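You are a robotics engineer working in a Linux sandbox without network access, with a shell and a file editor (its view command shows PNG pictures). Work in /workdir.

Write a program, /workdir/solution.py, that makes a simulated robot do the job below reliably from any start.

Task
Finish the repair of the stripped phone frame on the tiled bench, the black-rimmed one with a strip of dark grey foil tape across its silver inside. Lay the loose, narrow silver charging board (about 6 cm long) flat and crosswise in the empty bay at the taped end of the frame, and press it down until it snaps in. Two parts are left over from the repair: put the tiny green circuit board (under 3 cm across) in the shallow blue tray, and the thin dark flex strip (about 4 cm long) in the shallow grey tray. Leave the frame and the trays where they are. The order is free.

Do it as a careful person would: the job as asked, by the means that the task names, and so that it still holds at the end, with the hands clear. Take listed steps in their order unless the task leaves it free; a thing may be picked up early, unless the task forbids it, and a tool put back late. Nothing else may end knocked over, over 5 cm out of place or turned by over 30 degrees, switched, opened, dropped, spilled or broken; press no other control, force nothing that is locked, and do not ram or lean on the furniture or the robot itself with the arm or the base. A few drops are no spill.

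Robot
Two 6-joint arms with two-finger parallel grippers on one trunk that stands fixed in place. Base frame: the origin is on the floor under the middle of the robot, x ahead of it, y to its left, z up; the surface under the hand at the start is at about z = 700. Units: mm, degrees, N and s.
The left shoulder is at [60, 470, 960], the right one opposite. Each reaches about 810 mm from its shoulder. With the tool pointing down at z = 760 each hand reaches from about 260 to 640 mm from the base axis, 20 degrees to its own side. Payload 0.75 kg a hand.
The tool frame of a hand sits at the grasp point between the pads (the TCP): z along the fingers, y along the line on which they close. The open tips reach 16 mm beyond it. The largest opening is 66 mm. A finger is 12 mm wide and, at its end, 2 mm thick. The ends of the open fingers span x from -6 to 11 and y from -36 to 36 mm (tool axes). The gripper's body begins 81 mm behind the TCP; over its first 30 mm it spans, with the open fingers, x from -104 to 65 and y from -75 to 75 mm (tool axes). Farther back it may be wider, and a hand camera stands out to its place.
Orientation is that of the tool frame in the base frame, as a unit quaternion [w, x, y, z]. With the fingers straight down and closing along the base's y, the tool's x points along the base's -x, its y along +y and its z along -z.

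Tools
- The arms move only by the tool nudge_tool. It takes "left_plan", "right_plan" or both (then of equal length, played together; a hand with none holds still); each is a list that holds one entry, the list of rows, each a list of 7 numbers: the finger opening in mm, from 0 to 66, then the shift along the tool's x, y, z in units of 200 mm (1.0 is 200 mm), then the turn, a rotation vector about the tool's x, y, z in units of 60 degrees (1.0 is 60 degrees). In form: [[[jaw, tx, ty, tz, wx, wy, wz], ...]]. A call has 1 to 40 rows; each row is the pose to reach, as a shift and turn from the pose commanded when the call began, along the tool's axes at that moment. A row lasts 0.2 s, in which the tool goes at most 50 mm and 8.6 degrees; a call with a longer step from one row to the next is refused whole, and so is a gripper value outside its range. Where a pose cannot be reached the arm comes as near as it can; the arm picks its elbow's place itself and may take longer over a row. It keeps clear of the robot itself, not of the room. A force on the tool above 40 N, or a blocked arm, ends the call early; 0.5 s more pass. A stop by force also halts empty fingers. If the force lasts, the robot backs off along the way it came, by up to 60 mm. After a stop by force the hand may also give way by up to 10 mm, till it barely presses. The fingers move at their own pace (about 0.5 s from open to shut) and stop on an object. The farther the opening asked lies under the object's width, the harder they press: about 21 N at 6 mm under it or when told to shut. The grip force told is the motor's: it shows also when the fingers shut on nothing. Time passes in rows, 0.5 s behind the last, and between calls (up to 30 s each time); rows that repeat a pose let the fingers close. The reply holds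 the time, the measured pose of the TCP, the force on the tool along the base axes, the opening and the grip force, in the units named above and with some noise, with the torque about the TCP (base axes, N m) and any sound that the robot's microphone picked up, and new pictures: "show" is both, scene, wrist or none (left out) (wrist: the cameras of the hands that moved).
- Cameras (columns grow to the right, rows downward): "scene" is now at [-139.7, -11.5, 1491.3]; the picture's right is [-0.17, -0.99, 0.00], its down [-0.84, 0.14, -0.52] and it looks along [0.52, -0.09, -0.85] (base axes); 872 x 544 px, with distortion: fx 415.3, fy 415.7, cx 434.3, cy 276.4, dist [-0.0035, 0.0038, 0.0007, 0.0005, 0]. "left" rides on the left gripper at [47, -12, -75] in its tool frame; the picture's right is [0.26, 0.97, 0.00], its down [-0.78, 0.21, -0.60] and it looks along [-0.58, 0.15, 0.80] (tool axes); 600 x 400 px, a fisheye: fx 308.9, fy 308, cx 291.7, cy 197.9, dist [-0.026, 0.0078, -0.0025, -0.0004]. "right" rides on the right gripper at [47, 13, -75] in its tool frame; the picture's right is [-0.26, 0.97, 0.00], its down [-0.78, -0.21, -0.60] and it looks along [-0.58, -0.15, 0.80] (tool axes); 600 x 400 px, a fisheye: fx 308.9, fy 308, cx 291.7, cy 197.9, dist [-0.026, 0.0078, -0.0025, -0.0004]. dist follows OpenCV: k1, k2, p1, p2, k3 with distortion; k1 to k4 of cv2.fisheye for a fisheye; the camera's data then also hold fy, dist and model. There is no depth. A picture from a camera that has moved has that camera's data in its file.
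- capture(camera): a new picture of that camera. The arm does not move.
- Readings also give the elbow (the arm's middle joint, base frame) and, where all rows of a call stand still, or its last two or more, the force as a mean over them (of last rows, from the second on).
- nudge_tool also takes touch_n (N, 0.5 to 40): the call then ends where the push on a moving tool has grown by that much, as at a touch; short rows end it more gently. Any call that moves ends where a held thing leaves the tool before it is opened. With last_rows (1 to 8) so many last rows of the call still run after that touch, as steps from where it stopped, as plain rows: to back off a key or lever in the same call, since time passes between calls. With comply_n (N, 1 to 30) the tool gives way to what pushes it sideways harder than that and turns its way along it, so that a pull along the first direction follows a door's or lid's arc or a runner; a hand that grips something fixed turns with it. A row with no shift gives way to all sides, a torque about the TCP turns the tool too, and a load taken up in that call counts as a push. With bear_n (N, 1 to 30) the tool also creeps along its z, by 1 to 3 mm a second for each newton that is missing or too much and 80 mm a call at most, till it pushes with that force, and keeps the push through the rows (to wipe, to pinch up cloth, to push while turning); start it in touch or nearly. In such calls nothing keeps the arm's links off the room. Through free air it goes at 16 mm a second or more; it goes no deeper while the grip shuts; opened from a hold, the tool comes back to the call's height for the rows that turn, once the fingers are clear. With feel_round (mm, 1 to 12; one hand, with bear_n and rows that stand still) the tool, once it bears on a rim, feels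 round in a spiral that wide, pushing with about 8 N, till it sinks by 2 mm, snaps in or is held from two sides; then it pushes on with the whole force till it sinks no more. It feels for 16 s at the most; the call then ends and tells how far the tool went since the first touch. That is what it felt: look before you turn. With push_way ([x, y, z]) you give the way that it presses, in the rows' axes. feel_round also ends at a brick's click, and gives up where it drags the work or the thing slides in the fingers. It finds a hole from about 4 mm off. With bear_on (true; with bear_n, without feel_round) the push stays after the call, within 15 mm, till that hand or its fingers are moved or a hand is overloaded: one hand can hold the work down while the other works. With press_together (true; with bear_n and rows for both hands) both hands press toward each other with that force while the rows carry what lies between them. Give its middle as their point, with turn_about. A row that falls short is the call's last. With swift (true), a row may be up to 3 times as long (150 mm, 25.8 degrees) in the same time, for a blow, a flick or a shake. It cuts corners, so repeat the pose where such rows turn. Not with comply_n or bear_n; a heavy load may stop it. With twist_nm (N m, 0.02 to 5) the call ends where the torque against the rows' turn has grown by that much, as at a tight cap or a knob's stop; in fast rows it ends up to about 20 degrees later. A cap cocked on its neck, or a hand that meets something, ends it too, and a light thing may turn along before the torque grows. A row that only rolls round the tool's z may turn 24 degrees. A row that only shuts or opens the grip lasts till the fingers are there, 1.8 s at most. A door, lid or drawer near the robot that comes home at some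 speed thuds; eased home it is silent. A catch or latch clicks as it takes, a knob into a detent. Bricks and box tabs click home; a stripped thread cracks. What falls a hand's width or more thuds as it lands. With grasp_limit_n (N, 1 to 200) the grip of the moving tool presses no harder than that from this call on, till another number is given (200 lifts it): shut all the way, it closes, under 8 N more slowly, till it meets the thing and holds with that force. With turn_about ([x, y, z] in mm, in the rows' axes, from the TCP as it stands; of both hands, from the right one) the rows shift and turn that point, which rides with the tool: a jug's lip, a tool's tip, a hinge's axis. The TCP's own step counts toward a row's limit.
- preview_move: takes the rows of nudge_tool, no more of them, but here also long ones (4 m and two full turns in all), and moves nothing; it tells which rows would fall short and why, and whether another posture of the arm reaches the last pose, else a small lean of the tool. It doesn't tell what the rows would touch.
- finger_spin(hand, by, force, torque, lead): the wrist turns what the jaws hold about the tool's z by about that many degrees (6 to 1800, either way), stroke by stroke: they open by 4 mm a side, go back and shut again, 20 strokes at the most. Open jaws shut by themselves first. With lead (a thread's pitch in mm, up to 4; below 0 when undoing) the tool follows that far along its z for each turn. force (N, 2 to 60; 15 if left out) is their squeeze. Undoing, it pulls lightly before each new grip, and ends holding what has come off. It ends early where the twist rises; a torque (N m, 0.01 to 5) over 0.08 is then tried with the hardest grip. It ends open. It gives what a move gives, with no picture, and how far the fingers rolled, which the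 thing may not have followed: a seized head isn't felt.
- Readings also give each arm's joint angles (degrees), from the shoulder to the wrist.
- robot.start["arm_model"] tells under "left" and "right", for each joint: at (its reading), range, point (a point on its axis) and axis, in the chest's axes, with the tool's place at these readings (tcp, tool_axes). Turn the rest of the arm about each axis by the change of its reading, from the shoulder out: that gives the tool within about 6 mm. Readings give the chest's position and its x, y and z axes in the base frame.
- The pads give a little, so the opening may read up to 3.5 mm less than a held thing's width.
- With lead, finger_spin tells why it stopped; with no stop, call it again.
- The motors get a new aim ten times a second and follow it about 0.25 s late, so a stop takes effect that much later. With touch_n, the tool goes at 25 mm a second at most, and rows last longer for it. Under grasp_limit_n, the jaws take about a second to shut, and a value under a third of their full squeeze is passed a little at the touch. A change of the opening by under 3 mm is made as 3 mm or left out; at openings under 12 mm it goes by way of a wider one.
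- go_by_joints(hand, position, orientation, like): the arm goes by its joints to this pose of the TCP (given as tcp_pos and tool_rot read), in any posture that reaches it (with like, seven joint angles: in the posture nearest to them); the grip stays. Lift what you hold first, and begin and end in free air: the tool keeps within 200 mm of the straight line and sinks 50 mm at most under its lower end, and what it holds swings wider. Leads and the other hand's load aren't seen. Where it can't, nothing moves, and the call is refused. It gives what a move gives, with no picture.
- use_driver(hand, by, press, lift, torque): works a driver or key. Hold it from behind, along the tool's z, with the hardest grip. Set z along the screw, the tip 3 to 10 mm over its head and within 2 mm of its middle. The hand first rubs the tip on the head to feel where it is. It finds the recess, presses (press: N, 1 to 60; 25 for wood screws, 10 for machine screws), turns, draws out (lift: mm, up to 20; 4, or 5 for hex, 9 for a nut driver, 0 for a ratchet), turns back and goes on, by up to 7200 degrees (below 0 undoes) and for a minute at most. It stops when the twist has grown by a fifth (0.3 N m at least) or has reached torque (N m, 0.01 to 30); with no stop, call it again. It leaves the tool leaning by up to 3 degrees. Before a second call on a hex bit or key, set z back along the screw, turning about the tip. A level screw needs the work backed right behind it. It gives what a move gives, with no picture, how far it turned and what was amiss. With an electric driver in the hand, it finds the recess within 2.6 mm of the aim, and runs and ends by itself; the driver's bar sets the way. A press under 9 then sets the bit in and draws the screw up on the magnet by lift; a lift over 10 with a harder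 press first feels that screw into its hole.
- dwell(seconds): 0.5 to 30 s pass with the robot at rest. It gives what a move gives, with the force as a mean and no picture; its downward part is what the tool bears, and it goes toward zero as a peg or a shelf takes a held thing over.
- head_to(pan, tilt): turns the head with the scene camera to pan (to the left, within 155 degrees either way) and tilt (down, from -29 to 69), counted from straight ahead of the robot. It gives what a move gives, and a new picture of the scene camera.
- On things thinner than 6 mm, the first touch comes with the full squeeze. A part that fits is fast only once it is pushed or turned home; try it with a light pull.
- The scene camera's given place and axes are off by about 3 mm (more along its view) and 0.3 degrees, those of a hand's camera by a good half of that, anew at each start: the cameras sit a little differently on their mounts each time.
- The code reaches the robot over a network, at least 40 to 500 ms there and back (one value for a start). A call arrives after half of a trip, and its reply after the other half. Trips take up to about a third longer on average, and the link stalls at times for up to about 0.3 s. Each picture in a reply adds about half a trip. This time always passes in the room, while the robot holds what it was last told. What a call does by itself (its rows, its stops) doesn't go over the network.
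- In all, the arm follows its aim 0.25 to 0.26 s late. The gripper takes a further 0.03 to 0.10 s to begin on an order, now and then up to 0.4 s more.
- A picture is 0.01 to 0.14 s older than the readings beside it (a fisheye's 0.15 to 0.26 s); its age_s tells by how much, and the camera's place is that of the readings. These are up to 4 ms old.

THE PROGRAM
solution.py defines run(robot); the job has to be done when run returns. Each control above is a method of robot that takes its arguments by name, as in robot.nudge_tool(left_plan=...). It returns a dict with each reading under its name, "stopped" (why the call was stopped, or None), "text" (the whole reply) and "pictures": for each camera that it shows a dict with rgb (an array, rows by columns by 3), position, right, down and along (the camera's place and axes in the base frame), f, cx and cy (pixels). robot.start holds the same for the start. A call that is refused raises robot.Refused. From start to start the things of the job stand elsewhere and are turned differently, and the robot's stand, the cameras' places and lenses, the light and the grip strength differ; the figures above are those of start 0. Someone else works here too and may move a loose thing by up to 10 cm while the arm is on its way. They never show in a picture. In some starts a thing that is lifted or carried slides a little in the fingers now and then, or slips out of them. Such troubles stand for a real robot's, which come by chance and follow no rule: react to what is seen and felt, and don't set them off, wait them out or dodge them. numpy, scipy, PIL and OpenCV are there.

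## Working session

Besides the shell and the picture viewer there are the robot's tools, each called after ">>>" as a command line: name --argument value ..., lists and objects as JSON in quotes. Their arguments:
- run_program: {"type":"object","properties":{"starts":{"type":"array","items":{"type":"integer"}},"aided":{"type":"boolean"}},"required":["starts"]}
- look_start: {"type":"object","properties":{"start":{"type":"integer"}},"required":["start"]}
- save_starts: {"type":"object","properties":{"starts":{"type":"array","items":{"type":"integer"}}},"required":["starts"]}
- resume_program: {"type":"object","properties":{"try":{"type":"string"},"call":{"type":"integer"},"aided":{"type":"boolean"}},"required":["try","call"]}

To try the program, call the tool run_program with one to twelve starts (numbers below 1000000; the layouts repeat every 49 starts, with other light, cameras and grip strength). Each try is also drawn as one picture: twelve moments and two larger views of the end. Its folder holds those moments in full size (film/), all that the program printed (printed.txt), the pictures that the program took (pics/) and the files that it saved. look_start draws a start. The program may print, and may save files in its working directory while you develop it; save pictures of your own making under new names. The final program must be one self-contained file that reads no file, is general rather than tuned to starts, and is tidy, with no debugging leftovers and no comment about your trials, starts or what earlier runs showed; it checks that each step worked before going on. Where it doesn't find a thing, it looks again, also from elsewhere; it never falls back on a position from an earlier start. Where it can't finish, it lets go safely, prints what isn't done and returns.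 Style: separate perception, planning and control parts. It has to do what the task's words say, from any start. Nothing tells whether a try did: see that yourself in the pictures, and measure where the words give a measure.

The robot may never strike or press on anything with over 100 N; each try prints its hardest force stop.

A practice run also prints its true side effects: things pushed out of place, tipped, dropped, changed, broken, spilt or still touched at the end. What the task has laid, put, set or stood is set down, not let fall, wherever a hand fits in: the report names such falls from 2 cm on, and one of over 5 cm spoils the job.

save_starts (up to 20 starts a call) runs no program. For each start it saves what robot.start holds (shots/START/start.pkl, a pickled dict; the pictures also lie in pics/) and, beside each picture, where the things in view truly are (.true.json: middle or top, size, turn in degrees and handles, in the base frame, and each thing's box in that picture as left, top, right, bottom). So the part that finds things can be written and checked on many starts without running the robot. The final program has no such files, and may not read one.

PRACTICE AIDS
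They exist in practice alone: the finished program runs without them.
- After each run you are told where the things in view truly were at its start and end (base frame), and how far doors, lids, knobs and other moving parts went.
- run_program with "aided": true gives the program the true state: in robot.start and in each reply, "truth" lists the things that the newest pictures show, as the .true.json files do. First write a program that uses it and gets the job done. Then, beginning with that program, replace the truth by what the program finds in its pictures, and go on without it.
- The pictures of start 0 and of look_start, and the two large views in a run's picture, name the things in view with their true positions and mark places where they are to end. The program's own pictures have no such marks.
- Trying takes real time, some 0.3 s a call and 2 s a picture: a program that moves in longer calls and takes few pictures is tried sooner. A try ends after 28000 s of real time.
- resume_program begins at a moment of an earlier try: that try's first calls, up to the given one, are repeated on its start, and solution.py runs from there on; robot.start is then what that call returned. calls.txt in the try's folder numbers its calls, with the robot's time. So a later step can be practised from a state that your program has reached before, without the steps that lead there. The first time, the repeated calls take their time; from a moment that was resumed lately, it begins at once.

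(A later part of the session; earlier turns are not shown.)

```bash
cd /workdir; cat src/d_*.py src/f_*.py
```

```text
# ------------------------------------------------------------------ planning

class Trouble(Exception):
    """A step did not work out."""


class Lost(Trouble):
    """A thing is not where it was."""

    def __init__(self, shape):
        super().__init__(f"the {shape.name} is not where it was")
        self.shape = shape


class Chain:
    """Kinematics of one arm, from its six moving joints to the fingertips."""

    MOVING = [0, 1, 3, 4, 5, 6]
    WRIST = 200.0   # from the wrist to the fingertips

    def __init__(self, side, start):
        model = start["arm_model"][side]
        chest, frame = np.array(start["chest position"]), np.array(start["chest axes"]).T
        self.home = np.array(model["at"])[self.MOVING]
        self.limits = np.array(model["range"])[self.MOVING]
        self.points = np.array(model["point"])[self.MOVING] @ frame.T + chest
        axes = np.array(model["axis"])[self.MOVING] @ frame.T
        self.axes = axes / np.linalg.norm(axes, axis=1, keepdims=True)
        self.rot = Rotation.from_matrix(frame @ np.array(model["tool_axes"]).T).as_matrix()
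        self.tip = frame @ model["tcp"] + chest + self.rot @ TIP
        self.shoulder = self.points[1]

    def links(self, joints):
        """Each joint's axis and a point on it, the fingertips' place and the tool's rotation."""
        rot, shift, axes, points = np.eye(3), np.zeros(3), [], []
        for axis, point, angle in zip(self.axes, self.points, joints - self.home):
            axes.append(rot @ axis)
            points.append(rot @ point + shift)
            step = turn(axis * angle)
            shift, rot = shift + rot @ (point - step @ point), rot @ step
        return np.array(axes), np.array(points), rot @ self.tip + shift, rot @ self.rot

    def forward(self, joints):
        """The fingertips' place, the tool's rotation, and their slopes per degree of each joint."""
        axes, points, tip, rot = self.links(joints)
        return tip, rot, np.vstack([np.radians(np.cross(axes, tip - points)).T, axes.T])

    def softness(self, joints):
        """How far each joint sags from its aim under the arm's weight, and how far it lags by friction."""
        axes, points, tip, _ = self.links(joints)
        wrist, hand = (np.cross(end - points, -UP / 1000) for end in (points[4], tip))
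        wrist, hand = (axes * wrist).sum(1), (axes * hand).sum(1)
        sag = wrist * [0, 1.33, 1.25, 0, 0, 0] + hand * [0, 1.8, 0, 2.5, 0.9, 0]
        return sag, np.abs(wrist) * [0, 1.46, 0.47, 0, 0, 0] + [0.12, 0.45, 0.28, 0.10, 0.11, 0.15]

    def step(self, joints, miss, moving):
        """The change of the moving joints that best makes up a small miss of the pose, and the miss that is left."""
        slopes = self.forward(joints)[2] * np.isin(range(6), moving)
        weighted = slopes.T * [1.0, 1.0, 1.0, 0.4, 0.4, 0.7]
        step = np.linalg.solve(weighted @ slopes + 0.2 * np.eye(6), weighted @ miss)
        return step, miss - slopes @ step

    def inverse(self, tip, rot, seed):
        """The joint angles next to seed that reach the pose, or None."""
        joints = np.array(seed, float)
        for _ in range(40):
            at, facing, slopes = self.forward(joints)
            miss = np.r_[tip - at, turn_vector(rot @ facing.T)]
            if np.abs(miss).max() < 2e-3:
                return joints
            step = np.linalg.solve(slopes.T @ slopes + 1e-3 * np.eye(6), slopes.T @ miss)
            joints += step * min(1.0, 15 / np.abs(step).max())
        return None

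    def posture(self, tip, rot):
        """The elbow-up joint angles for a pose with the fingers roughly down, or None."""
        at, facing, _ = self.forward(self.home)
        bearing = [np.degrees(np.arctan2(*(point - self.shoulder)[1::-1])) for point in (at, tip)]
        seed = np.array([self.home[0] + self.axes[0, 2] * wrap(bearing[1] - bearing[0]), 40, 90, 0, 50, 0])
        facing = self.forward(seed)[1]
        seed[5] = np.sign(self.axes[5] @ self.rot[:, 2]) * np.degrees(
            np.arctan2(rot[:, 0] @ facing[:, 1], rot[:, 0] @ facing[:, 0]))
        joints = self.inverse(tip, rot, seed)
        if joints is not None:
            joints[5] = wrap(joints[5])
        return joints

    def straight(self, joints, tip, rot, pace=16.0):
        """Joint angles along the fingertips' straight way to a pose, the given ones first."""
        goal = self.posture(tip, rot)
        if goal is None:
            raise Trouble("a pose is out of the arm's reach")
        start, facing, _ = self.forward(joints)
        count = int(max(np.linalg.norm(tip - start) / pace, np.abs(goal - joints)[3:].max() / 5.0,
                        np.linalg.norm(turn_vector(rot @ facing.T)) / 5.0)) + 1
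        way = [joints]
        for part in np.arange(1, count + 1) / count:
            blend = joints + part * (goal - joints)
            exact = self.inverse(start + part * (tip - start), self.forward(blend)[1], blend)
            way.append(blend if exact is None else exact)
        return np.array(way)

    def rows(self, joints, others):
        """How many rows it takes from one set of joint angles to another."""
        (tip, rot, _), (to_tip, to_rot, _) = self.forward(joints), self.forward(others)
        return 1 + int(max(np.linalg.norm(to_tip - tip) / 40, np.linalg.norm(turn_vector(to_rot @ rot.T)) / 7.5))

    def stretch(self, tip, rot):
        """The distance from the shoulder to the wrist."""
        return np.linalg.norm(tip - self.WRIST * rot[:, 2] - self.shoulder)

    def spare(self, tip, rot):
        """How many degrees the joint nearest to a limit has left in a pose; negative out of reach."""
        joints = self.posture(tip, rot)
        return -1.0 if joints is None else min((joints - self.limits[:, 0]).min(), (self.limits[:, 1] - joints).min())


# ------------------------------------------------------------------ control

SHOULDER, WRIST = 1, (3, 4, 5)   # which of the moving joints


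def is_small(miss, within, height):
    """Whether the miss of a pose is within so many mm sideways and degrees, and within height upward."""
    return np.hypot(*miss[:2]) < within and abs(miss[2]) < height and (np.abs(miss[3:]) < within + np.array([0.8, 0.8, 0.2])).all()


class Arm:
    """One arm, moved so that it ends where it is meant to in spite of its soft, sticky joints.

    Each joint only follows once its aim leads by LAG. A move adds that lead in the direction of
    travel and takes it away again at the end, so that the arm rests without creeping.
    """

    GIVE = np.array([0.28, 0.38, 0.24, 1.0, 0.5, 1.5])      # degrees per N m

    def __init__(self, robot, side):
        self.robot, self.side = robot, side
        self.chain, self.eye = Chain(side, robot.start), HandEye(side, robot.start)
        self.jaw, self.snaps = 66.0, 0
        self.read(robot.start)
        self.aim = self.joints.copy()

    def read(self, reply):
        self.reply = reply
        tcp, self.read_rot = tool_reading(reply, self.side)
        self.read_tip = tcp + self.read_rot @ TIP
        told = np.array(reply[self.side + "_joint angles"])[Chain.MOVING]
        exact = self.chain.inverse(self.read_tip, self.read_rot, told)
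        self.joints = told if exact is None else exact
        self.gap, self.squeeze = reply[self.side + "_finger_gap"], reply[self.side + "_finger_force"]
        self.snaps += any(sound in str(reply.get("heard")) for sound in ("snap", "click"))
        self.force = np.array(reply.get(self.side + "_mean force") or reply[self.side + "_force"], float)

    @property
    def tip(self):
        return self.eye.true_pose(self.read_tip, self.read_rot)[0]

    @property
    def rot(self):
        return self.eye.true_pose(self.read_tip, self.read_rot)[1]

    def engage(self):
        """Command the pose that the arm stands in, so that the aims from here on are known exactly."""
        self.aim = self.joints.copy()
        tip, rot, _ = self.chain.forward(self.aim)
        x, y, z, w = Rotation.from_matrix(rot).as_quat().tolist()
        self.read(self.robot.go_by_joints(hand=self.side, position=(tip - rot @ TIP).tolist(), orientation=[w, x, y, z],
                                          like=list(self.reply[self.side + "_joint angles"])))

    def play(self, aims, show=False, **options):
        """Send one row for each set of joint aims, and more rows between those that lie far apart."""
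        steps = zip([self.aim, *aims], aims)
        aims = [aim for old, new in steps for aim in np.linspace(old, new, 1 + self.chain.rows(old, new))[1:]]
        while aims:
            tip, rot, _ = self.chain.forward(self.aim)
            rows = []
            for aim in aims[:40]:
                to_tip, to_rot, _ = self.chain.forward(aim)
                shift, spin = rot.T @ (to_tip - to_rot @ TIP - tip + rot @ TIP), turn_vector(rot.T @ to_rot)
                if np.linalg.norm(spin) > 160:
                    break
                rows.append([float(self.jaw), *(shift / 200).tolist(), *(spin / 60).tolist()])
            self.aim, aims = aims[len(rows) - 1], aims[len(rows):]
            if show and not aims:
                options["show"] = "wrist"
            self.read(self.robot.nudge_tool(**{self.side + "_plan": [rows]}, **options))
            stop = self.reply["stopped"]
            if stop:
                self.engage()
                raise Trouble(f"the {self.side} arm was stopped: {stop}")

    def route(self, tip, rot, pace):
        return self.chain.straight(self.joints, *self.eye.read_pose(tip, rot), pace)

    def leads(self, way):
        """The aims that take the joints along a way, the lead first."""
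        steps = np.diff(way, axis=0)
        sense = np.clip(steps * len(steps) / 0.06, -1, 1)
        aims = []
        for joints, share in zip(way, [0.8 * sense[0], *sense]):
            sag, lag = self.chain.softness(joints)
            aims.append(joints - sag + share * lag)
        return aims

    def resting(self, joints):
        return joints - self.chain.softness(joints)[0]

    def move(self, tip, rot, pace=16.0):
        """Go straight to a pose, pace mm in each row, and rest there."""
        way = self.route(tip, rot, pace)
        aims = self.leads(way)
        self.play(aims + [aims[-1]] * 3 + [self.resting(way[-1])])
        trace("move", self.side, tip, "miss", self.tip - tip)

    def miss(self, tip, rot):
        return np.r_[tip - self.tip, turn_vector(rot @ self.rot.T)]

    def is_at(self, tip, rot, within, height):
        return is_small(self.miss(tip, rot), within, height)

    def leading(self, step, share=1.0):
        """The aims that make the joints take a small step."""
        sag, lag = self.chain.softness(self.joints + step)
        return self.joints + step - sag + share * lag * np.clip(step / 0.06, -1, 1)

    def settle(self, tip, rot, within, height):
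        """Edge toward a nearby pose till the hand is there; with the wrist alone, which sticks least, if that will do."""
        share, last = np.full(6, 0.75), np.zeros(6)
        for attempt in range(8):
            if self.is_at(tip, rot, within, height):
                break
            step, left = self.chain.step(self.joints, self.miss(tip, rot), WRIST)
            if not is_small(left, within, height):
                step, _ = self.chain.step(self.joints, self.miss(tip, rot), range(6))
            stuck = np.abs(step) > 0.6 * np.abs(last)
            share, last = np.where(step * last > 0, np.minimum(share + 0.1 * stuck, 1.2), 0.75), step
            self.play([self.leading(step, share)] * 6 + [self.resting(self.joints + step)])
        trace("settled", attempt, self.miss(tip, rot))

    def lower(self, tip, rot):
        """Let the hand down toward a pose in short steps, the wrist keeping it in line, till something bears it."""
        top, stalls = self.tip[2], 0
        for count in range(12):
            miss, height = self.miss(tip, rot), self.tip[2]
            if miss[2] > -0.5 or stalls == 2:
                break
            step, _ = self.chain.step(self.joints, np.r_[miss[:2], max(miss[2], -1.4), miss[3:]], (SHOULDER, *WRIST))
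            aim = self.leading(step, 0.85)
            if count:
                aim[SHOULDER] = self.aim[SHOULDER] + step[SHOULDER]
            self.play([aim] * 3)
            stalls = stalls + 1 if top - 1 > self.tip[2] > height - 0.3 else 0
            trace("lower", self.miss(tip, rot))

    def pushing(self, joints, force):
        """The aims with which the arm pushes straight down with so many N."""
        torques = np.degrees(self.chain.forward(joints)[2][:3].T @ (-force * UP)) / 1000
        return self.resting(joints) + self.GIVE * torques

    def touch_down(self, tip, rot, pace=2.0):
        """Go slowly to a pose just under a surface, and lean on it lightly."""
        way = self.route(tip, rot, pace)
        aims = self.leads(way)
        self.play(aims + [aims[-1]] * 2 + [self.pushing(way[-1], 2.5)] * 3)

    def slide(self, tip, rot, force):
        """Move over the surface under the fingertips while bearing on it, and creep on till friction lets them arrive."""
        goal, ahead = np.r_[tip[:2], self.tip[2] - 1.5], tip[:2] - self.tip[:2]
        way = self.route(goal, rot, 3.0)
        sense = np.clip((way[-1] - way[0]) / 0.2, -1, 1)
        aims = [self.pushing(joints, force) + sense * self.chain.softness(joints)[1] for joints in way]
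        self.play([self.pushing(self.joints, force)] * 2 + aims + [aims[-1]] * 2)
        for _ in range(10):
            miss = tip[:2] - self.tip[:2]
            trace("creep", miss, self.tip[2])
            if np.linalg.norm(ahead) < 1.5 or miss @ ahead < 0.5 * np.linalg.norm(ahead):
                break
            step = np.r_[miss * min(0.85, 6.0 / np.linalg.norm(miss)), np.zeros(4)]
            self.play([self.aim + np.linalg.solve(self.chain.forward(self.joints)[2], step)] * 3)
        self.play([self.pushing(self.joints, force / 2)] * 2)

    def twist(self, angle):
        """Turn the upright hand with its last joint alone, while the fingertips bear lightly on the bench."""
        roll = np.eye(6)[5] * np.sign(self.chain.links(self.joints)[0][5] @ UP)
        aim = self.pushing(self.joints, 2.5)
        self.play([aim + roll * part for part in np.linspace(0.0, angle, 2 + int(abs(angle) / 5))] + [aim + roll * angle])

    def press(self, limit):
        """Push straight down on what the fingertips touch, ever harder till it snaps or limit is read, and ease off."""
        joints, snaps, force = self.joints, self.snaps, 3.0
        while self.snaps == snaps and self.force[2] < limit - 2 and force < limit + 8:
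            more = min(7.0, 0.8 * (limit - self.force[2]))
            self.play([self.pushing(joints, force + more * share) for share in (0.35, 0.7, 1.0, 1.0, 1.0)])
            force += more
            trace("press", force, self.force, self.tip[2], tr(self))
        self.play([self.pushing(self.joints, part) for part in [*np.arange(force - 6, 3.0, -6.0), 2.5, 2.5]])

    def grip(self, jaw):
        self.jaw = jaw
        self.play([self.aim] * 4)

    def rise(self, height, pace=4.0):
        self.move(self.tip + height * UP, self.rot, pace)

    def look(self):
        self.play([self.aim], show=True)
        return self.eye.picture(self.reply)
```

```bash
cd /workdir; cat src/e_*.py
```

```text
@dataclass(frozen=True)
class Grip:
    """A way to pinch a thing, in its own frame: where the fingers stand, the hand's heading,
    and the width and the height of what lies between them."""
    x: float
    y: float
    z: float
    yaw: float
    width: float
    depth: float
    cost: float = 0.0


@dataclass(frozen=True)
class Cage:
    """A loose grip that turns a thin part on the bench: the fingers' gap, and the degrees by which the part lags."""
    grip: Grip
    gap: float
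    lag: float

    def mirrored(self):
        return Cage(replace(self.grip, y=-self.grip.y, yaw=-self.grip.yaw), self.gap, self.lag)


@dataclass(frozen=True)
class Overhang:
    """How a thin part lies to be taken over the bench's edge, with its own x pointing out.

    Its origin stays inside the edge by inside, give or take slack, and its heading, which repeats after period,
    is off by skew at most. The fingers pass the edge at margin. The cages turn it to the left and to the right.
    """
    inside: float
    slack: float
    period: float
    skew: float
    margin: float
    left: Cage
    right: Cage

    def mirrored(self):
        return replace(self, left=self.right.mirrored(), right=self.left.mirrored())


GRIPS = {STRIP: [Grip(0.0, 0.0, 0.0, -0.5, 5.8, 1.3)],
         STRIP_BACK: [Grip(0.0, 0.0, 0.0, 0.5, 5.8, 1.3)],
         STRIP_ON_EDGE: [Grip(0.0, 0.0, 1.5, 0.0, 0.8, 4.0)],
         GREEN: [Grip(5.1, -1.3, 0.0, 0.0, 22.6, 1.2), Grip(-1.1, -1.5, 0.0, 90.0, 26.9, 1.2, 0.5)],
         GREEN_BACK: [Grip(5.1, 1.3, 0.0, 0.0, 22.6, 1.2), Grip(-1.1, 1.5, 0.0, 90.0, 26.9, 1.2, 0.5)],
         BOARD: [Grip(0.0, 4.0, 1.3, 90.0, 8.2, 2.7), Grip(0.0, 4.0, 1.3, 0.0, 7.0, 2.7, 1.0)]}
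STRIP_CAGE = Cage(GRIPS[STRIP][0], 10.5, 18.5)
OVERHANGS = {STRIP: Overhang(9.0, 2.5, 180.0, 10.0, 1.5, STRIP_CAGE, STRIP_CAGE),
             GREEN: Overhang(5.2, 1.5, 360.0, 8.0, 0.8, Cage(Grip(3.5, -1.3, 0.0, 0.0, 22.6, 1.2), 25.5, 13.0),
                             Cage(Grip(-1.1, -4.0, 0.0, 90.0, 26.9, 1.2), 28.8, 15.0))}
OVERHANGS.update({STRIP_BACK: OVERHANGS[STRIP].mirrored(), GREEN_BACK: OVERHANGS[GREEN].mirrored()})
BOARD_ENDS = [[Grip(26.0 * end, 0.0, 1.25, 90.0, 0.0, 0.0), Grip(24.0 * end, 0.0, 1.25, 0.0, 0.0, 0.0, 0.5)] for end in (-1, 1)]
BAY = (-62.5, -0.1, 1.5)   # the middle of the bay's floor, in the frame's own axes
BITE = 3.0                 # how far under the bench's top the fingers reach beside its edge
FINGER_TAPER = 19.0        # degrees by which a finger's narrow side slants
TRAY_FLOOR = 2.0
MAX_STRETCH = 588.0
STAND_PLACE = Place(STAND, 0.0, 0.0, 0.0)


@dataclass(frozen=True)
class Hold:
    """Which arm takes a thing by which grip, how the hand is turned to it and how far it leans."""
    side: str
    grip: Grip
    flip: float
    lean: float

    @property
    def jaw(self):
        return self.grip.width + 9.0

    def pose(self, place):
        """The fingertips' place and the tool's rotation when the thing lies at place."""
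        grip, yaw, lean = self.grip, place.yaw + self.grip.yaw + self.flip, np.radians(self.lean)
        ahead = np.sign(lean) * max(0.0, TIP_HALF * np.cos(lean) - grip.depth / max(2 * np.tan(abs(lean)), 1e-3))
        return place.point(grip.x, grip.y, grip.z + tip_drop(self.lean)) + ahead * heading(yaw), hand_rotation(yaw, self.lean)


@dataclass(frozen=True)
class Shove:
    """One move of a thin part on the bench: turned by sweep between fingers gap apart, or dragged under shut ones."""
    hold: Hold
    goal: Place
    gap: float = 0.0
    sweep: float = 0.0


def hand_points(jaw):
    """Points on the outside of the hand, in the tool's axes from the fingertips; the last three are its camera's."""
    fingers = [(x, side * (jaw / 2 + out), -back) for side in (1, -1)
               for back, half, thick in ((0, 5, 2), (8, 7, 6), (16, 9, 10), (24, 12, 13), (50, 22, 23), (80, 34, 33))
               for x in (-half, half) for out in (0, thick)]
    body = [(x, y, -97) for x in (-32, 25) for y in (-75, -25, 25, 75)]
    body += [(x, y, -100) for x in (-110, -70) for y in (-40, 0, 40)] + [(63, y, -90) for y in (-30, 0, 30)]
    return np.array(fingers + body, float)


class World:
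    """Where things were last seen, and the room that they leave."""

    def __init__(self):
        self.places, self.cans = {}, []
        self.edge = None   # the x of the bench's front edge

    def note(self, place):
        self.places[place.shape.thing] = place

    def is_free(self, place):
        """Whether a thing can lie at a place: a small one not on the frame, nor on a tray's wall."""
        for other in map(self.places.get, LARGE):
            if other and place.shape not in LARGE:
                clearance = other.clearance(place.origin)
                if clearance < 2 and (other.shape is FRAME or place.z == BENCH_Z or clearance > -8):
                    return False
        return True

    def on_frame(self, place):
        """Whether any corner of a thing lies over the frame."""
        corners = place.shape.corners() @ yawed(place.yaw).T + place.origin
        return FRAME in self.places and self.places[FRAME].clearance(np.vstack([corners, place.origin])).min() < 0

    def others(self, *ignore):
        return [place for place in (*self.places.values(), *self.cans) if place.shape.thing not in ignore]

    def room(self, points, ignore=()):
        """The least distance from points to anything but the bench."""
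        gaps = []
        for place in (STAND_PLACE, *self.others()):
            if place.shape.thing not in ignore:
                level = place.clearance(points)
                if place.shape in TRAYS:
                    level = np.abs(level + 6) - 6
                gaps.append(np.maximum(level, points[:, 2] - place.z - place.shape.height))
        return float(np.min(gaps, initial=1000.0))

    def strain(self, chain, hold, place, ignore):
        """What speaks against a hold at a place: a stretched arm and little room; infinite if it cannot be."""
        tip, rot = hold.pose(place)
        stretch = max(chain.stretch(tip + lift * UP, rot) for lift in (0, 40))
        if stretch > MAX_STRETCH:
            return np.inf
        room = self.room(tip + hand_points(hold.jaw + 6) @ rot.T, ignore)
        return np.inf if room < -2 else (max(0, stretch - 535) / 22) ** 2 + (max(0, 15 - room) / 5) ** 2

    def slides_free(self, start, end):
        """Whether a part can slide straight from one place to another without nearing anything."""
        way = np.linspace(start.origin, end.origin, 2 + int(distance(start, end) / 12))
        points = way[:, None] + start.shape.corners()[::2] @ yawed(start.yaw).T
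        gaps = [other.clearance(points).min(1) for other in self.others(start.shape.thing)]
        return all(gap.min() >= min(10.0, gap[0] - 0.5) for gap in gaps)

    def elbow_room(self, place):
        """How far a part could turn freely at a place, in mm beyond its own radius."""
        gaps = [other.clearance(place.origin) for other in self.others(place.shape.thing)]
        return min(gaps + [place.x - self.edge]) - place.shape.radius


def distance(place, other):
    return np.hypot(place.x - other.x, place.y - other.y)


def cheapest_first(options):
    """Those of the options (cost, ...) that are possible at all, sorted by cost."""
    return sorted((option for option in options if option[0] < np.inf), key=lambda option: option[0])


def plan_holds(world, chains, place, grips, ignore):
    """Every hold that the arms can take on a thing at place, as (cost, hold), the cheapest first."""
    options = []
    for side, grip, flip, lean in product(chains, grips, (0.0, 180.0), range(-30, 31, 5)):
        hold = Hold(side, grip, flip, lean)
        cost = grip.cost + (lean / 12) ** 2 + world.strain(chains[side], hold, place, ignore)
        if cost < np.inf and (spare := chains[side].spare(*hold.pose(place))) > 6:
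            options.append((cost + 20 / spare, hold))
    return cheapest_first(options)


def plan_transfer(world, chains, place, goals, ignore, failed):
    """The best way to take a thing from place to one of the goals, as (cost, hold, goal).

    Goals are given as (cost, place). Holds like those that failed count as dearer.
    """
    best, ignore = (np.inf, None, None), (place.shape.thing, *ignore)
    for cost, hold in plan_holds(world, chains, place, GRIPS[place.shape], ignore):
        cost += sum(1.5 for old in failed if (old.side, old.grip, old.flip) == (hold.side, hold.grip, hold.flip))
        if cost < best[0]:
            more, goal = plan_goal(world, chains[hold.side], hold, place, goals, ignore)
            best = min(best, (cost + more, hold, goal), key=lambda option: option[0])
    return best


def plan_goal(world, chain, hold, place, goals, ignore):
    """The cheapest of the goals for a thing that is held so and comes from place, as (cost, goal)."""
    options = [(cost + world.strain(chain, hold, goal, ignore) + abs(wrap(goal.yaw - place.yaw)) / 180, goal) for cost, goal in goals]
    for cost, goal in cheapest_first(options):
        if (spare := chain.spare(*hold.pose(goal))) > 6:
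            return cost + 20 / spare, goal
    return np.inf, None


def tray_goals(part, tray):
    """Places for a part well inside a tray; the middle costs least."""
    return [(np.hypot(x / 50, y / 25) ** 2, Place(part, *tray.point(x, y)[:2], yaw, tray.z + TRAY_FLOOR))
            for x, y, yaw in product((-40, 0, 40), (-15, 0, 15), range(0, 360, 30))]


def relay_goals(world, chains, part, goals, ignore):
    """Free places amid the bench from which a part can be taken on to the cheapest of the goals."""
    holds = plan_holds(world, chains, cheapest_first(goals)[0][1], GRIPS[part], (part, *ignore))[:6]
    relays = []
    for x, y in product(world.edge + np.array([70, 110, 150, 190]), range(-200, 201, 40)):
        if world.elbow_room(Place(part, x, y, 0.0)) > 20:
            for place in (Place(part, x, y, yaw) for yaw in range(0, 360, 30)):
                relays += [(cost + world.strain(chains[hold.side], hold, place, (part,)), place, hold) for cost, hold in holds]
    return [(cost, place) for cost, place, hold in cheapest_first(relays)[:200] if chains[hold.side].spare(*hold.pose(place)) > 20]


def bay_place(frame):
    """Where the charging board belongs: crosswise in the bay, its socket toward the frame's end."""
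    x, y, z = frame.point(*BAY)
    return Place(BOARD, x, y, frame.yaw + 90.0, z)


def plan_press(world, chains, board, grips, miss):
    """The hold for pressing one end of the charging board, and the same hold on the bare bench next to it.

    miss(side, tip, rot) tells how far that hand is from a pose now.
    """
    options = []
    for cost, hold in plan_holds(world, chains, board, grips, (BOARD, FRAME)):
        way = miss(hold.side, *hold.pose(board))
        for x, y in ((np.sign(hold.grip.x) * 49.0, 0.0), (hold.grip.x, 26.0), (0.0, 26.0)):
            beside = replace(hold, grip=replace(hold.grip, x=x, y=y, z=BENCH_Z - board.z))
            options.append((cost + np.linalg.norm(way[:3]) / 50 + np.linalg.norm(way[3:]) / 10 + np.hypot(x - hold.grip.x, y) / 30
                            + world.strain(chains[hold.side], beside, board, (BOARD, FRAME)), hold, beside))
    if not cheapest_first(options):
        raise Trouble("neither hand reaches the end of the charging board")
    return cheapest_first(options)[0][1:]


def plan_travel(world, chain, joints, tip, rot, height, points, ignore):
    """The corners of a way to a pose, crossing at the lowest height from height on that leaves room for points."""
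    start, facing, _ = chain.forward(joints)
    for level in BENCH_Z + np.array([rise for rise in (14, 22, 35, 50, 70, 100, 145, 200) if rise >= height]):
        corners = [(np.r_[start[:2], max(start[2], level)], facing), (np.r_[tip[:2], max(tip[2], level)], rot)]
        begin = chain.posture(*corners[0])
        poses = map(chain.forward, chain.straight(joints if begin is None else begin, *corners[1]))
        if all(world.room(at + points @ turned.T, ignore) > 8 for at, turned, _ in poses):
            break
    return corners + [(tip, rot)]


def plan_view(world, chain, spot, heights):
    """A pose from which the hand's camera shows the bench around spot."""
    yaw = np.degrees(np.arctan2(*(spot - chain.shoulder)[1::-1]))
    for back, height in product((0.45, 0.9, 1.35, 1.8, 0.0, -0.45), heights):
        tip, rot = np.r_[spot[:2], BENCH_Z + height] - back * min(height, 90) * heading(yaw), hand_rotation(yaw)
        if chain.stretch(tip, rot) < 560 and world.room(tip + hand_points(66.0) @ rot.T) > 8 and chain.spare(tip, rot) > 6:
            return tip, rot
    return np.array([380.0, np.clip(spot[1], -260, 260), BENCH_Z + 200]), hand_rotation(0)


class EdgePlanner:
    """Plans, one step at a time, how a thin part is turned, slid over the bench's edge and taken there.

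    Such a part shoots out of fingers that pinch it on the bench. Beside the edge they reach under it.
    """

    def __init__(self, world, chains, side, tray):
        self.world, self.chains, self.side, self.tray = world, chains, side, tray
        self.lean = -12.0

    def choose_lean(self, read_pose):
        """Take the least lean that keeps the hand off the robot's stand, both truly and by its readings."""
        place, body = Place(STRIP, self.world.edge, 0.0, 180.0), hand_points(0.0)[-3:]
        for self.lean in np.arange(-12.0, -39.5, -1.0):
            pose = self.bite(place).pose(place)
            if all(STAND_PLACE.clearance(tip + body @ rot.T).min() > 0 for tip, rot in (pose, read_pose(*pose))):
                break

    @property
    def waiting_x(self):
        """Where a part waits while the hand looks at it and at the edge together."""
        return self.world.edge + 30.0 - self.lean / 2

    def is_near(self, place):
        return place.x < self.waiting_x + 15

    def view(self, place):
        """The pose from which the hand's camera shows the edge and a part near it."""
        x = self.world.edge + np.clip(place.x - self.world.edge, 12.0, 22.0)
        return np.array([x, place.y, BENCH_Z + 16]), hand_rotation(0.0, self.lean)

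    def fingertip(self, place, side, yaw, lean):
        """The hold in which shut fingertips, heading yaw, bear on a part a little inward of its middle."""
        return Hold(side, Grip(3.5 * heading(place.yaw)[0], 0.0, place.shape.height, -place.yaw, 0.0, 0.0), yaw, lean)

    def bite(self, place):
        """The hold on a part that juts over the edge."""
        grip, edge = GRIPS[place.shape][0], self.world.edge
        middle = place.point(0.0, grip.y)
        x = edge - BITE * np.tan(np.radians(FINGER_TAPER - self.lean)) - OVERHANGS[place.shape].margin
        y = middle[1] + (edge - 3.0 - middle[0]) * np.tan(np.radians(place.yaw + grip.yaw))
        return Hold(self.side, Grip(*place.local([x, y, BENCH_Z - BITE]), -place.yaw, grip.width, 0.0), 0.0, self.lean)

    def stations(self, place):
        """The places at which a part can wait to be slid over the edge, with their costs."""
        chain, part, options = self.chains[self.side], place.shape.thing, []
        tray = self.world.places[self.tray]
        for y in place.y + np.arange(-300, 301, 10):
            station, brink = (Place(place.shape, x, y, 180.0) for x in (self.waiting_x, self.world.edge + 5))
            way = np.linspace(station.origin, tray.origin, 20)
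            crossed = min([other.clearance(way).min() for other in self.world.others(part, self.tray)] + [30.0])
            cost = ((30 - crossed) / 30) ** 2 + distance(station, tray) / 300 + (max(0.0, abs(y) - 270) / 30) ** 2
            cost += sum(self.world.strain(chain, self.bite(brink), at, (part, STAND)) for at in (station, brink))
            if abs(y) < 330 and self.world.elbow_room(station) > 8:
                options.append((cost, replace(station, yaw=place.yaw)))
        return cheapest_first(options)

    def reachable(self, options):
        """The shove of the cheapest of the options (cost, shove, places) that keeps the joints off their limits, or None."""
        for _, shove, places in cheapest_first(options):
            if all(self.chains[shove.hold.side].spare(*shove.hold.pose(place)) > 8 for place in places):
                return shove
        return None

    def effort(self, hold, places):
        strains = (self.world.strain(self.chains[hold.side], hold, place, (place.shape.thing,)) for place in places)
        return max(strains) + 3.0 * (hold.side != self.side)

    def turning(self, place, angle):
        """How to turn a part between loose fingers, by as much of angle as one stroke allows; None if not here."""
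        if self.world.elbow_room(place) < 12:
            return None
        cage, options = OVERHANGS[place.shape].left if angle > 0 else OVERHANGS[place.shape].right, []
        for side, flip, stroke in product(self.chains, (0.0, 180.0), {np.clip(angle, -most, most) for most in (180.0, 90.0, 45.0)}):
            hold, sweep = Hold(side, cage.grip, flip, 0.0), stroke + np.sign(angle) * cage.lag
            tip, rot = hold.pose(place)
            pivot = tip - rot @ TIP
            *places, goal = (Place(place.shape, *(pivot + yawed(part) @ (place.origin - pivot))[:2], place.yaw + part)
                             for part in [*np.linspace(0.0, sweep, 2 + int(abs(sweep) / 10)), stroke])
            options.append((self.effort(hold, places) + abs(angle - stroke) / 10, Shove(hold, goal, cage.gap, sweep), places))
        return self.reachable(option for option in options if option[0] < 20)

    def dragging(self, place, goals):
        """How to drag a part to the best of the goals (cost, place), or to a corner on the way there."""
        def ways(start, ends):
            return cheapest_first((cost + distance(start, end) / 150, end) for cost, end in ends if self.world.slides_free(start, end))

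        ends = ways(place, goals)
        if not ends:
            corners = [replace(place, x=place.x + x, y=place.y + y) for x, y in product(range(-160, 161, 32), repeat=2)]
            onward = [(ways(corner, goals[:12]), corner) for corner in corners if self.world.elbow_room(corner) > 8]
            ends = ways(place, [(rest[0][0] if rest else 10 + corner.x / 50, corner) for rest, corner in onward])
        for _, end in ends[:6]:
            places = [Place(place.shape, *at[:2], place.yaw) for at in np.linspace(place.origin, end.origin, 5)]
            holds = [self.fingertip(place, *how) for how in product(self.chains, range(-180, 180, 30), (-12, -24, -33, 12, 24, 33))]
            step = self.reachable((self.effort(hold, places) + abs(hold.flip) / 60 + (hold.lean / 16) ** 2 + (hold.lean > 0),
                                   Shove(hold, end), places) for hold in holds)
            if step:
                return step
        raise Trouble(f"the {place.shape.name} cannot be slid clear")

    def turning_spots(self, place, angle):
        """Some places near a part at which it can be turned, with their costs."""
        spots = [replace(place, x=x, y=y) for x, y in product(max(305.0, self.world.edge + 55) + np.array([0, 30, 60]), range(-320, 321, 30))]
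        spots = cheapest_first((distance(place, spot) / 150 + max(0.0, 50 - self.world.elbow_room(spot)) / 20, spot)
                               for spot in spots if distance(place, spot) > 12 and self.world.elbow_room(spot) > 20)
        return [(cost, spot) for cost, spot in spots[:12] if self.turning(spot, angle)]

    def next_step(self, place, fussy):
        """The next shove, or None once the part is ready to be taken.

        While fussy, a part that can be turned where it lies is set squarer than it has to be.
        """
        overhang = OVERHANGS[place.shape]
        skew = wrap(180.0 - place.yaw, overhang.period)
        if abs(skew) > overhang.skew * (0.5 if fussy and not self.is_near(place) else 1.0):
            step = self.turning(place, skew)
            if step or abs(skew) > overhang.skew:
                return step or self.dragging(place, self.turning_spots(place, skew))
        stations = self.stations(place)
        if not stations:
            raise Trouble("there is no room at the bench's edge")
        if not (self.is_near(place) and any(abs(station.y - place.y) < 1 for cost, station in stations if cost < stations[0][0] + 3)):
            return self.dragging(place, stations)
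        excess = place.x - self.world.edge - overhang.inside
        if abs(excess) < overhang.slack:
            return None
        return Shove(self.fingertip(place, self.side, 0.0, self.lean), replace(place, x=place.x - excess + 8.0 * (excess > 15)))


def plan_side(chains, tray):
    """The arm that is nearer to a tray."""
    return min(chains, key=lambda side: np.linalg.norm(chains[side].shoulder - tray.origin))
```

```bash
cd /workdir; cat src/g_*.py
```

```text
# ------------------------------------------------------------------ the job

SIDES = {"left": 1, "right": -1}
WIDE = 66.0
ATTEMPTS = 6   # at each of the three parts
SHOVES = 14    # to get a thin part over the bench's edge
SEATED = 0.9   # the most by which an end of the charging board may be felt to stand over its seat
OFFSET = (0.0, 0.0)


class Job:
    """The steps of the repair, each checked by what the cameras and the fingers tell."""

    def __init__(self, robot):
        self.robot, self.world = robot, World()
        self.arms = {side: Arm(robot, side) for side in SIDES}
        self.chains = {side: arm.chain for side, arm in self.arms.items()}
        self.failed = {part: [] for part in GRIPS}
        self.seated = False
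        self.carried = None   # the hold on the part in hand, and a safe place to lay it down
        for arm in self.arms.values():
            arm.engage()

    # ---- getting about

    def travel(self, arm, tip, rot):
        """Go to a pose over whatever lies between, and no higher than need be with a part in hand."""
        points, pace, ignore = hand_points(max(arm.jaw, arm.gap)), 20.0, ()
        height = 14 if np.linalg.norm(tip - arm.tip) < 80 else 70
        if self.carried and self.carried[0].side == arm.side:
            hold, source = self.carried
            at, facing = hold.pose(source)
            load = (source.shape.corners() @ yawed(source.yaw).T + source.origin - at) @ facing
            points, height, pace, ignore = np.vstack([points, load]), min(height, 22), 10.0, (source.shape.thing,)
        for corner, facing in plan_travel(self.world, arm.chain, arm.joints, tip, rot, height, points, ignore):
            if not arm.is_at(corner, facing, 4.0, 4.0):
                arm.move(corner, facing, pace if np.linalg.norm(corner - arm.tip) > 40 else 7.0)

    def hover(self, arm, tip, rot):
        """Go to a pose, open the fingers as wide as there is room for, and take a picture."""
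        rooms = {jaw: self.world.room(tip + hand_points(jaw) @ rot.T) for jaw in (WIDE, 45.0, 30.0, 15.0)}
        jaw = next(jaw for jaw, room in rooms.items() if room >= min(6.0, rooms[15.0]))
        arm.jaw = min(arm.jaw, jaw)
        self.travel(arm, tip, rot)
        arm.jaw = jaw
        return arm.look()

    def park(self, arm):
        """Take a hand out of the other one's way and out of the head camera's view."""
        spot = np.array([380.0, SIDES[arm.side] * 260.0, BENCH_Z + 340])
        if np.linalg.norm(arm.tip - spot) > 30:
            if arm.tip[2] < BENCH_Z + 160:
                arm.move(np.r_[arm.tip[:2], BENCH_Z + 170], arm.rot, 20.0)
            arm.move(spot, hand_rotation(0), 30.0)

    def take_turn(self, side):
        for other in self.arms.values():
            if other.side != side:
                self.park(other)
        return self.arms[side]

    # ---- finding things

    def overview(self, pan=0.0):
        """Look over the bench with the head camera; give each thing's likely places."""
        for arm in self.arms.values():
            self.park(arm)
        picture = Picture(self.robot.head_to(pan=pan, tilt=54.0)["pictures"]["scene"])
        self.world.cans = find_cans(picture) or self.world.cans
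        likely = survey(picture)
        for shape, places in likely.items():
            if places and (shape in LARGE or shape not in self.world.places):
                self.world.note(places[0])
        return likely

    def see(self, arm, shape, radius, picture=None, ground=BENCH):
        """Find a thing again in the hand's picture, within radius of where it was."""
        picture, known = picture or arm.look(), self.world.places[shape]
        if shape is BOARD and known.z > BENCH_Z and self.world.on_frame(known):
            self.see(arm, FRAME, 25, picture)
            place = arm.eye.locate_on_frame(picture, known.origin, min(radius, 40))
        else:
            place = arm.eye.locate(picture, known, radius, self.world.is_free, ground)
        if place is None:
            raise Lost(shape)
        self.world.note(place)
        trace("saw", place, terr(arm, place))
        return place

    def hints(self, shape):
        """Where to look for a lost thing: where it was, where the head camera suggests, then everywhere."""
        if shape in self.world.places:
            yield self.world.places[shape]
        for pan in (0.0, 20.0):
            yield from self.overview(pan)[shape][:2]
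        for y, x in product((-320, -160, 0, 160, 320), (300, 480)):
            yield Place(shape, x, y, 0.0)

    def search(self, hint, heights):
        """Look around a hint with a hand's camera: on the frame, the bench and in the trays. None if nothing shows."""
        arm, places = self.take_turn("left" if hint.y > 0 else "right"), self.world.places
        picture = self.hover(arm, *plan_view(self.world, arm.chain, hint.origin, heights))
        near = [shape for shape in LARGE if hint.shape not in LARGE and shape in places and places[shape].clearance(hint.origin) < 60]
        for z, ground in [(BENCH_Z, BENCH)] + [(BENCH_Z + TRAY_FLOOR, tray.paint[-1][1]) for tray in near if tray in TRAYS]:
            if place := arm.eye.locate(picture, replace(hint, z=z), 130, self.world.is_free, ground):
                return place
        if hint.shape is BOARD and FRAME in near and (frame := arm.eye.locate(picture, places[FRAME], 60, self.world.is_free)):
            self.world.note(frame)
            return arm.eye.locate_on_frame(picture, frame.origin, 90)
        return None

    def find(self, shape):
        """Search for a thing until a hand's camera shows it, and a small one again from close by."""
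        for hint in self.hints(shape):
            place = self.search(hint, (90, 170))
            if place and shape not in LARGE:
                place = self.search(place, (45, 90, 170))
            if place:
                self.world.note(place)
                trace("found", place, [terr(arm, place) for arm in self.arms.values()])
                return
        raise Trouble(f"the {shape.name} is nowhere to be seen")

    def find_edge(self, side):
        """Look for the bench's front edge with a hand's camera, unless it is known."""
        for y in (180.0, 260.0, 100.0):
            if self.world.edge is None:
                arm = self.take_turn(side)
                picture = self.hover(arm, np.array([285.0, SIDES[side] * y, BENCH_Z + 90]), hand_rotation(0.0, -35.0))
                nearest = min([self.world.places[shape].x - 40 for shape in LARGE if shape in self.world.places] + [400.0])
                self.world.edge = arm.eye.bench_edge(picture, 170.0, nearest)
        if self.world.edge is None:
            raise Trouble("the bench's front edge is nowhere to be seen")

    # ---- taking and setting down

    def approach(self, part, goals, ignore):
        """Bring the best hand over a part; give its hold, the goal, and whether that is only a stop on the way."""
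        for _ in range(4):
            planned = self.world.places[part]
            cost, hold, goal = plan_transfer(self.world, self.chains, planned, goals, ignore, self.failed[part])
            relay = hold is None
            if relay:
                self.find_edge(plan_side(self.chains, planned))
                stops = relay_goals(self.world, self.chains, part, goals, ignore)
                cost, hold, goal = plan_transfer(self.world, self.chains, planned, stops, ignore, self.failed[part])
            if hold is None:
                raise Trouble(f"neither hand can take the {part.name} to its place")
            trace("PLAN", cost, relay, hold, goal)
            arm = self.take_turn(hold.side)
            tip, rot = hold.pose(planned)
            place = self.see(arm, part, 130, self.hover(arm, tip + 40 * UP, rot))
            if distance(place, planned) < 25 and abs(wrap(place.yaw - planned.yaw)) < 15:
                return hold, goal, relay
        raise Trouble(f"the {part.name} does not stay in its place")

    def close_in(self, part, hold):
        """From above a part, bring the open fingers down around it by sight."""
        arm = self.arms[hold.side]
        arm.jaw = hold.jaw
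        tip, rot = hold.pose(self.world.places[part])
        arm.move(tip + 6 * UP, rot, 4.0)
        for _ in range(4):
            with suppress(Lost):   # from so near the fingers may hide it
                tip, rot = hold.pose(self.see(arm, part, 6))
            if arm.is_at(tip + 5 * UP, rot, 0.9, 1.8):
                break
            arm.settle(tip + 5 * UP, rot, 0.6, 1.2)
        arm.touch_down(tip - 1.5 * UP, rot)
        trace("down", arm.tip - tip, turn_vector(arm.rot @ rot.T), arm.force)

    def holding(self):
        hold = self.carried[0]
        arm = self.arms[hold.side]
        return arm.squeeze > 2.5 and max(arm.jaw + 0.3, hold.grip.width - 3.5) < arm.gap < hold.grip.width + 3

    def check_grip(self):
        arm = self.arms[self.carried[0].side]
        trace("grip", arm.gap, arm.squeeze, tinfo(arm, self.carried[1].shape))
        if not self.holding():
            raise Trouble(f"the fingers do not hold the {self.carried[1].shape.name}")

    def pick(self, part, goals, ignore=()):
        """Pinch a part where it lies, with a hold that suits one of the goals; by way of a stop on the bench if need be."""
        for _ in range(3):
            hold, goal, relay = self.approach(part, goals, ignore)
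            arm, (tip, rot) = self.arms[hold.side], hold.pose(self.world.places[part])
            self.see(arm, part, 12, self.hover(arm, tip + 16 * UP, rot))
            self.close_in(part, hold)
            self.failed[part].append(hold)
            self.carried = (hold, self.world.places[part])
            arm.grip(max(0.0, hold.grip.width - (6.0 if part is BOARD else 3.0)))
            self.check_grip()
            arm.rise(12.0, 3.0)
            self.check_grip()
            self.failed[part].pop()
            if not relay:
                return goal
            self.set_down(goal)
        raise Trouble(f"neither hand can take the {part.name} to its place")

    def set_down(self, goal):
        """Lay the part in hand down at goal and let go."""
        hold = self.carried[0]
        arm, (tip, rot) = self.arms[hold.side], hold.pose(goal)
        self.travel(arm, tip + 14 * UP, rot)
        self.check_grip()
        arm.touch_down(tip - 5.5 * UP, rot, 3.0)
        trace("set down", arm.tip - tip, arm.force, tinfo(arm, goal.shape))
        arm.rise(2.0, 1.0)   # so that the opening fingers do not drag a tray along
        self.world.note(goal)
        self.let_go()

    def let_go(self, rise=30.0):
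        hold, self.carried = self.carried[0], None
        arm = self.arms[hold.side]
        arm.play([arm.resting(arm.joints)] * 2)
        arm.grip(hold.jaw)
        arm.rise(rise, 5.0)

    # ---- the left-over parts

    def inspect_near_edge(self, planner, part, expected):
        """See the edge and a part near it in one picture. Where it is expected, the part may be too much in the shade."""
        arm = self.take_turn(planner.side)
        planner.choose_lean(arm.eye.read_pose)
        picture = self.hover(arm, *planner.view(self.world.places[part]))
        for first in (True, False):
            edge = arm.eye.bench_edge(picture, self.world.edge - 22, self.world.edge + 22)
            if edge is None:
                self.world.edge = None
                raise Trouble("the bench's front edge is not where it was")
            self.world.edge = edge
            if first:
                try:
                    self.see(arm, part, 12, picture.inside(edge))
                except Lost:
                    trace("UNSEEN", tinfo(arm, part))
                    if not expected:
                        raise
        trace("EDGE", self.world.edge, "lean", planner.lean, "inside", self.world.places[part].x - self.world.edge, tinfo(arm, part))

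    def shove(self, part, shove, look):
        """Turn a part between loose fingers or drag it under shut ones; with look, see it again just before."""
        hold, goal = shove.hold, shove.goal
        arm, place = self.take_turn(hold.side), self.world.places[part]
        trace("SHOVE", hold, goal)
        if look:
            tip, rot = hold.pose(place)
            seen = self.see(arm, part, 20, self.hover(arm, tip + 14 * UP, rot))
            if seen.shape is not place.shape or distance(seen, place) > 8 or abs(wrap(seen.yaw - place.yaw)) > 12:
                return
            place = seen
        tip, rot = hold.pose(place)
        arm.jaw = hold.jaw if shove.gap else 0.0
        arm.move(tip + 6 * UP, rot, 4.0)
        arm.settle(tip + 5 * UP, rot, 0.7, 2.0)
        arm.touch_down(tip - 2 * UP, rot)
        trace("down", arm.tip - tip, turn_vector(arm.rot @ rot.T), arm.force)
        if shove.gap:
            arm.grip(shove.gap)
            arm.twist(shove.sweep)
            arm.grip(hold.jaw)
        else:
            start = arm.tip
            arm.slide(start + goal.origin - place.origin, rot, 4.0)
            goal = Place(place.shape, *(place.origin + arm.tip - start)[:2], place.yaw)
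            trace("touch z", arm.tip[2] - tip[2])
            arm.eye.correct(2, np.clip(tip[2] - arm.tip[2], -3.0, 3.0), 0.3)
        self.world.note(goal)
        arm.rise(14.0)
        trace("shoved", goal, terr(arm, goal))

    def work_to_edge(self, planner, part):
        """Shove a thin part, looking after each shove, till it juts squarely over the bench's edge."""
        arm, place = self.take_turn(planner.side), self.world.places[part]
        planner.choose_lean(arm.eye.read_pose)
        self.see(arm, part, 130, self.hover(arm, np.r_[max(place.x, 265.0), place.y, BENCH_Z + 45], hand_rotation(0.0, -12.0)))
        outward = False
        for count in range(SHOVES):
            if planner.is_near(self.world.places[part]):
                self.inspect_near_edge(planner, part, outward)
            elif count:
                self.see(arm, part, 25, self.hover(arm, arm.tip, arm.rot))
            place = self.world.places[part]
            if place.shape not in OVERHANGS:
                raise Trouble(f"the {part.name} stands on its edge")
            shove = planner.next_step(place, count < 5)
            if shove is None:
                return
            arm, outward = self.arms[shove.hold.side], shove.goal.x < planner.waiting_x - 10
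            self.shove(part, shove, not outward and place.x > self.world.edge + 25)
        raise Trouble(f"the {part.name} does not come to lie right at the bench's edge")

    def take_at_edge(self, planner, part):
        """Pinch the end of a part that juts over the edge, and bring it back over the bench."""
        place = self.world.places[part]
        hold = planner.bite(place)
        arm, (tip, rot) = self.arms[hold.side], hold.pose(place)
        arm.jaw = hold.jaw
        arm.move(tip + 8 * UP, rot, 4.0)
        arm.settle(tip + 7 * UP, rot, 0.6, 1.5)
        arm.move(tip + 0.3 * UP, rot, 1.5)
        arm.settle(tip, rot, 0.9, 0.5)
        trace("BITE", arm.miss(tip, rot), arm.force, tinfo(arm, part))
        if not arm.is_at(tip, rot, 2.5, 1.2):
            raise Trouble("the fingers do not get down beside the bench's edge")
        carry = replace(hold, grip=replace(hold.grip, z=0.0), lean=max(hold.lean, -15.0))
        self.carried = (carry, replace(place, x=max(planner.waiting_x, 265.0)))
        arm.grip(hold.grip.width - 3.0)
        self.check_grip()
        arm.rise(BITE + 4.0, 2.0)
        arm.move(hold.pose(self.carried[1])[0] + (BITE + 7.0) * UP, rot, 8.0)
        self.check_grip()

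    def in_tray(self, part, tray):
        return self.world.places[tray].clearance(self.world.places[part].origin) < -12

    def sort(self, part, tray):
        """Put a left-over part in its tray."""
        if self.in_tray(part, tray):
            return
        place, goals = self.world.places[part], tray_goals(part, self.world.places[tray])
        if place.shape in OVERHANGS and place.z == BENCH_Z:
            planner = EdgePlanner(self.world, self.chains, plan_side(self.chains, self.world.places[tray]), tray)
            self.find_edge(planner.side)
            self.work_to_edge(planner, part)
            self.take_at_edge(planner, part)
            goal = plan_goal(self.world, self.chains[planner.side], *self.carried, goals, (part,))[1]
            if goal is None:
                raise Trouble(f"the {tray.name} is out of reach")
        else:
            goal = self.pick(part, goals)
        arm = self.arms[self.carried[0].side]
        self.set_down(goal)
        self.see(arm, part, 40, self.hover(arm, arm.tip, arm.rot), tray.paint[-1][1])
        if not self.in_tray(part, tray):
            raise Trouble(f"the {part.name} is not in the {tray.name}")

    # ---- the charging board

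    def sight_bay(self, arm, board, radius):
        """See the board in the hand and the frame in one picture; give the place of the board's seat."""
        picture = arm.look()
        self.check_grip()
        if not board.follow(arm.eye, picture):
            raise Trouble("the charging board does not show in the hand")
        bay = bay_place(self.see(arm, FRAME, radius, picture))
        trace("over bay", bay.local(board.pose(arm.tip, arm.rot)[1]), wrap(yaw_of(board.pose(arm.tip, arm.rot)[0]) - bay.yaw), tr(arm))
        return bay

    def lay_board(self):
        """Take the charging board by its socket, set it on the catches by sight and push it in."""
        bay = self.pick(BOARD, [(0.0, bay_place(self.world.places[FRAME]))], (FRAME,))
        hold, source = self.carried
        arm, board = self.arms[hold.side], BoardInHand(source, *hold.pose(source))
        board.follow(arm.eye, arm.look())
        self.travel(arm, *board.hand_pose(bay, 22.0))
        bay = self.sight_bay(arm, board, 110)
        for count in range(6):
            arm.move(*board.hand_pose(bay, 11.0), 4.0)
            bay = self.sight_bay(arm, board, 10)
            arm.settle(*board.hand_pose(bay, 10.0), 1.0, 2.2)
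            arm.lower(*board.hand_pose(replace(bay, x=bay.point(*OFFSET)[0], y=bay.point(*OFFSET)[1]), 5.5))
            bay = self.sight_bay(arm, board, 10)
            along, across, _ = np.abs(bay.local(board.pose(arm.tip, arm.rot)[1]) - [*OFFSET, 0])
            if along < 1.2 and across < 1.5:
                break
            arm.rise(6.0, 2.0)
        try:
            arm.lower(*board.hand_pose(replace(bay, x=bay.point(*OFFSET)[0], y=bay.point(*OFFSET)[1]), 1.5))
            arm.press(24.0)
            trace("pressed", arm.miss(*board.hand_pose(bay, 0)), arm.force, tr(arm))
        finally:
            self.world.note(bay)
            self.let_go(16.0)
        self.see(arm, BOARD, 25, self.hover(arm, arm.tip, arm.rot))
        if not self.in_bay():
            raise Trouble("the charging board does not lie in the bay")

    def in_bay(self):
        bay, board = bay_place(self.world.places[FRAME]), self.world.places[BOARD]
        along, across, _ = np.abs(bay.local(board.origin))
        trace("inspect", bay.local(board.origin), wrap(board.yaw - bay.yaw))
        return along < 2.2 and across < 3.2 and abs(wrap(board.yaw - bay.yaw)) < 7

    def touch(self, arm, tip, rot):
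        """Set the shut fingertips down on a point."""
        arm.jaw = 0.0
        arm.move(tip + 9 * UP, rot, 6.0)
        arm.settle(tip + 8 * UP, rot, 0.8, 2.0)
        arm.touch_down(tip - 3 * UP, rot, 2.5)

    def press_end(self, grips, force):
        """Press one end of the charging board under its catch; tell how high it then stands over its seat."""
        hold, beside = plan_press(self.world, self.chains, bay_place(self.world.places[FRAME]), grips,
                                  lambda side, tip, rot: self.arms[side].miss(tip, rot))
        arm = self.take_turn(hold.side)
        tip, rot = hold.pose(bay_place(self.world.places[FRAME]))
        bay = bay_place(self.see(arm, FRAME, 25, self.hover(arm, tip + 16 * UP, rot)))
        self.touch(arm, *beside.pose(bay))
        floor = arm.miss(*beside.pose(bay))[2]
        arm.rise(12.0)
        self.touch(arm, *hold.pose(bay))
        trace("on end", hold, beside.grip.x, beside.grip.y, floor, floor - arm.miss(*hold.pose(bay))[2], arm.force, tr(arm))
        arm.press(force)
        height = floor - arm.miss(*hold.pose(bay))[2]
        trace("pressed end", height, arm.miss(*hold.pose(bay))[:2], arm.force, tr(arm))
        arm.rise(14.0)
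        return height

    def fit_board(self):
        """Lay the charging board in the bay and press it home. If it neither snaps nor sinks, lay it afresh."""
        for count in range(3):
            if count or not self.in_bay():
                self.lay_board()
            ends = BOARD_ENDS
            for force in (26.0, 32.0):
                ends = [grips for grips in ends if self.press_end(grips, force) > SEATED]
            self.seated = not ends
            if self.seated:
                return
            if any(arm.snaps for arm in self.arms.values()):
                break
            self.find(BOARD)
        raise Trouble("an end of the charging board stands too high")

    # ---- the whole

    def recover(self):
        """Lay down what is still in hand where it came from, and get the hands off the bench."""
        if self.carried and self.holding():
            self.set_down(self.carried[1])
        elif self.carried:
            hold, source = self.carried
            self.world.note(replace(source, x=self.arms[hold.side].tip[0], y=self.arms[hold.side].tip[1]))
            self.let_go()
        for arm in self.arms.values():
            if arm.tip[2] < BENCH_Z + 12:
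                arm.rise(20.0)

    def carry_out(self, step, *things):
        """Do a step, looking afresh and trying again where it fails; give what went wrong last, if it never worked."""
        lost = [shape for shape in things if shape not in self.world.places]
        for _ in range(ATTEMPTS):
            try:
                self.recover()
                while lost:
                    self.find(lost[0])
                    del lost[0]
                step()
                return None
            except (Trouble, self.robot.Refused) as trouble:
                trace("TROUBLE", repr(trouble))
                lost, reason = lost or list(dict.fromkeys([getattr(trouble, "shape", things[0]), things[0]])), str(trouble)
        return reason


def work(robot):
    job = Job(robot)
    job.overview()
    steps = {"the flex strip is not in the grey tray": (lambda: job.sort(STRIP, GREY_TRAY), STRIP, GREY_TRAY),
             "the green board is not in the blue tray": (lambda: job.sort(GREEN, BLUE_TRAY), GREEN, BLUE_TRAY),
             "the charging board is not snapped in": (job.fit_board, BOARD, FRAME)}
    for failure, step in steps.items():
        reason = job.carry_out(*step)
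        if reason:
            print(f"Not done: {failure} ({reason}).")
    job.recover()
    for arm in job.arms.values():
        job.park(arm)
```

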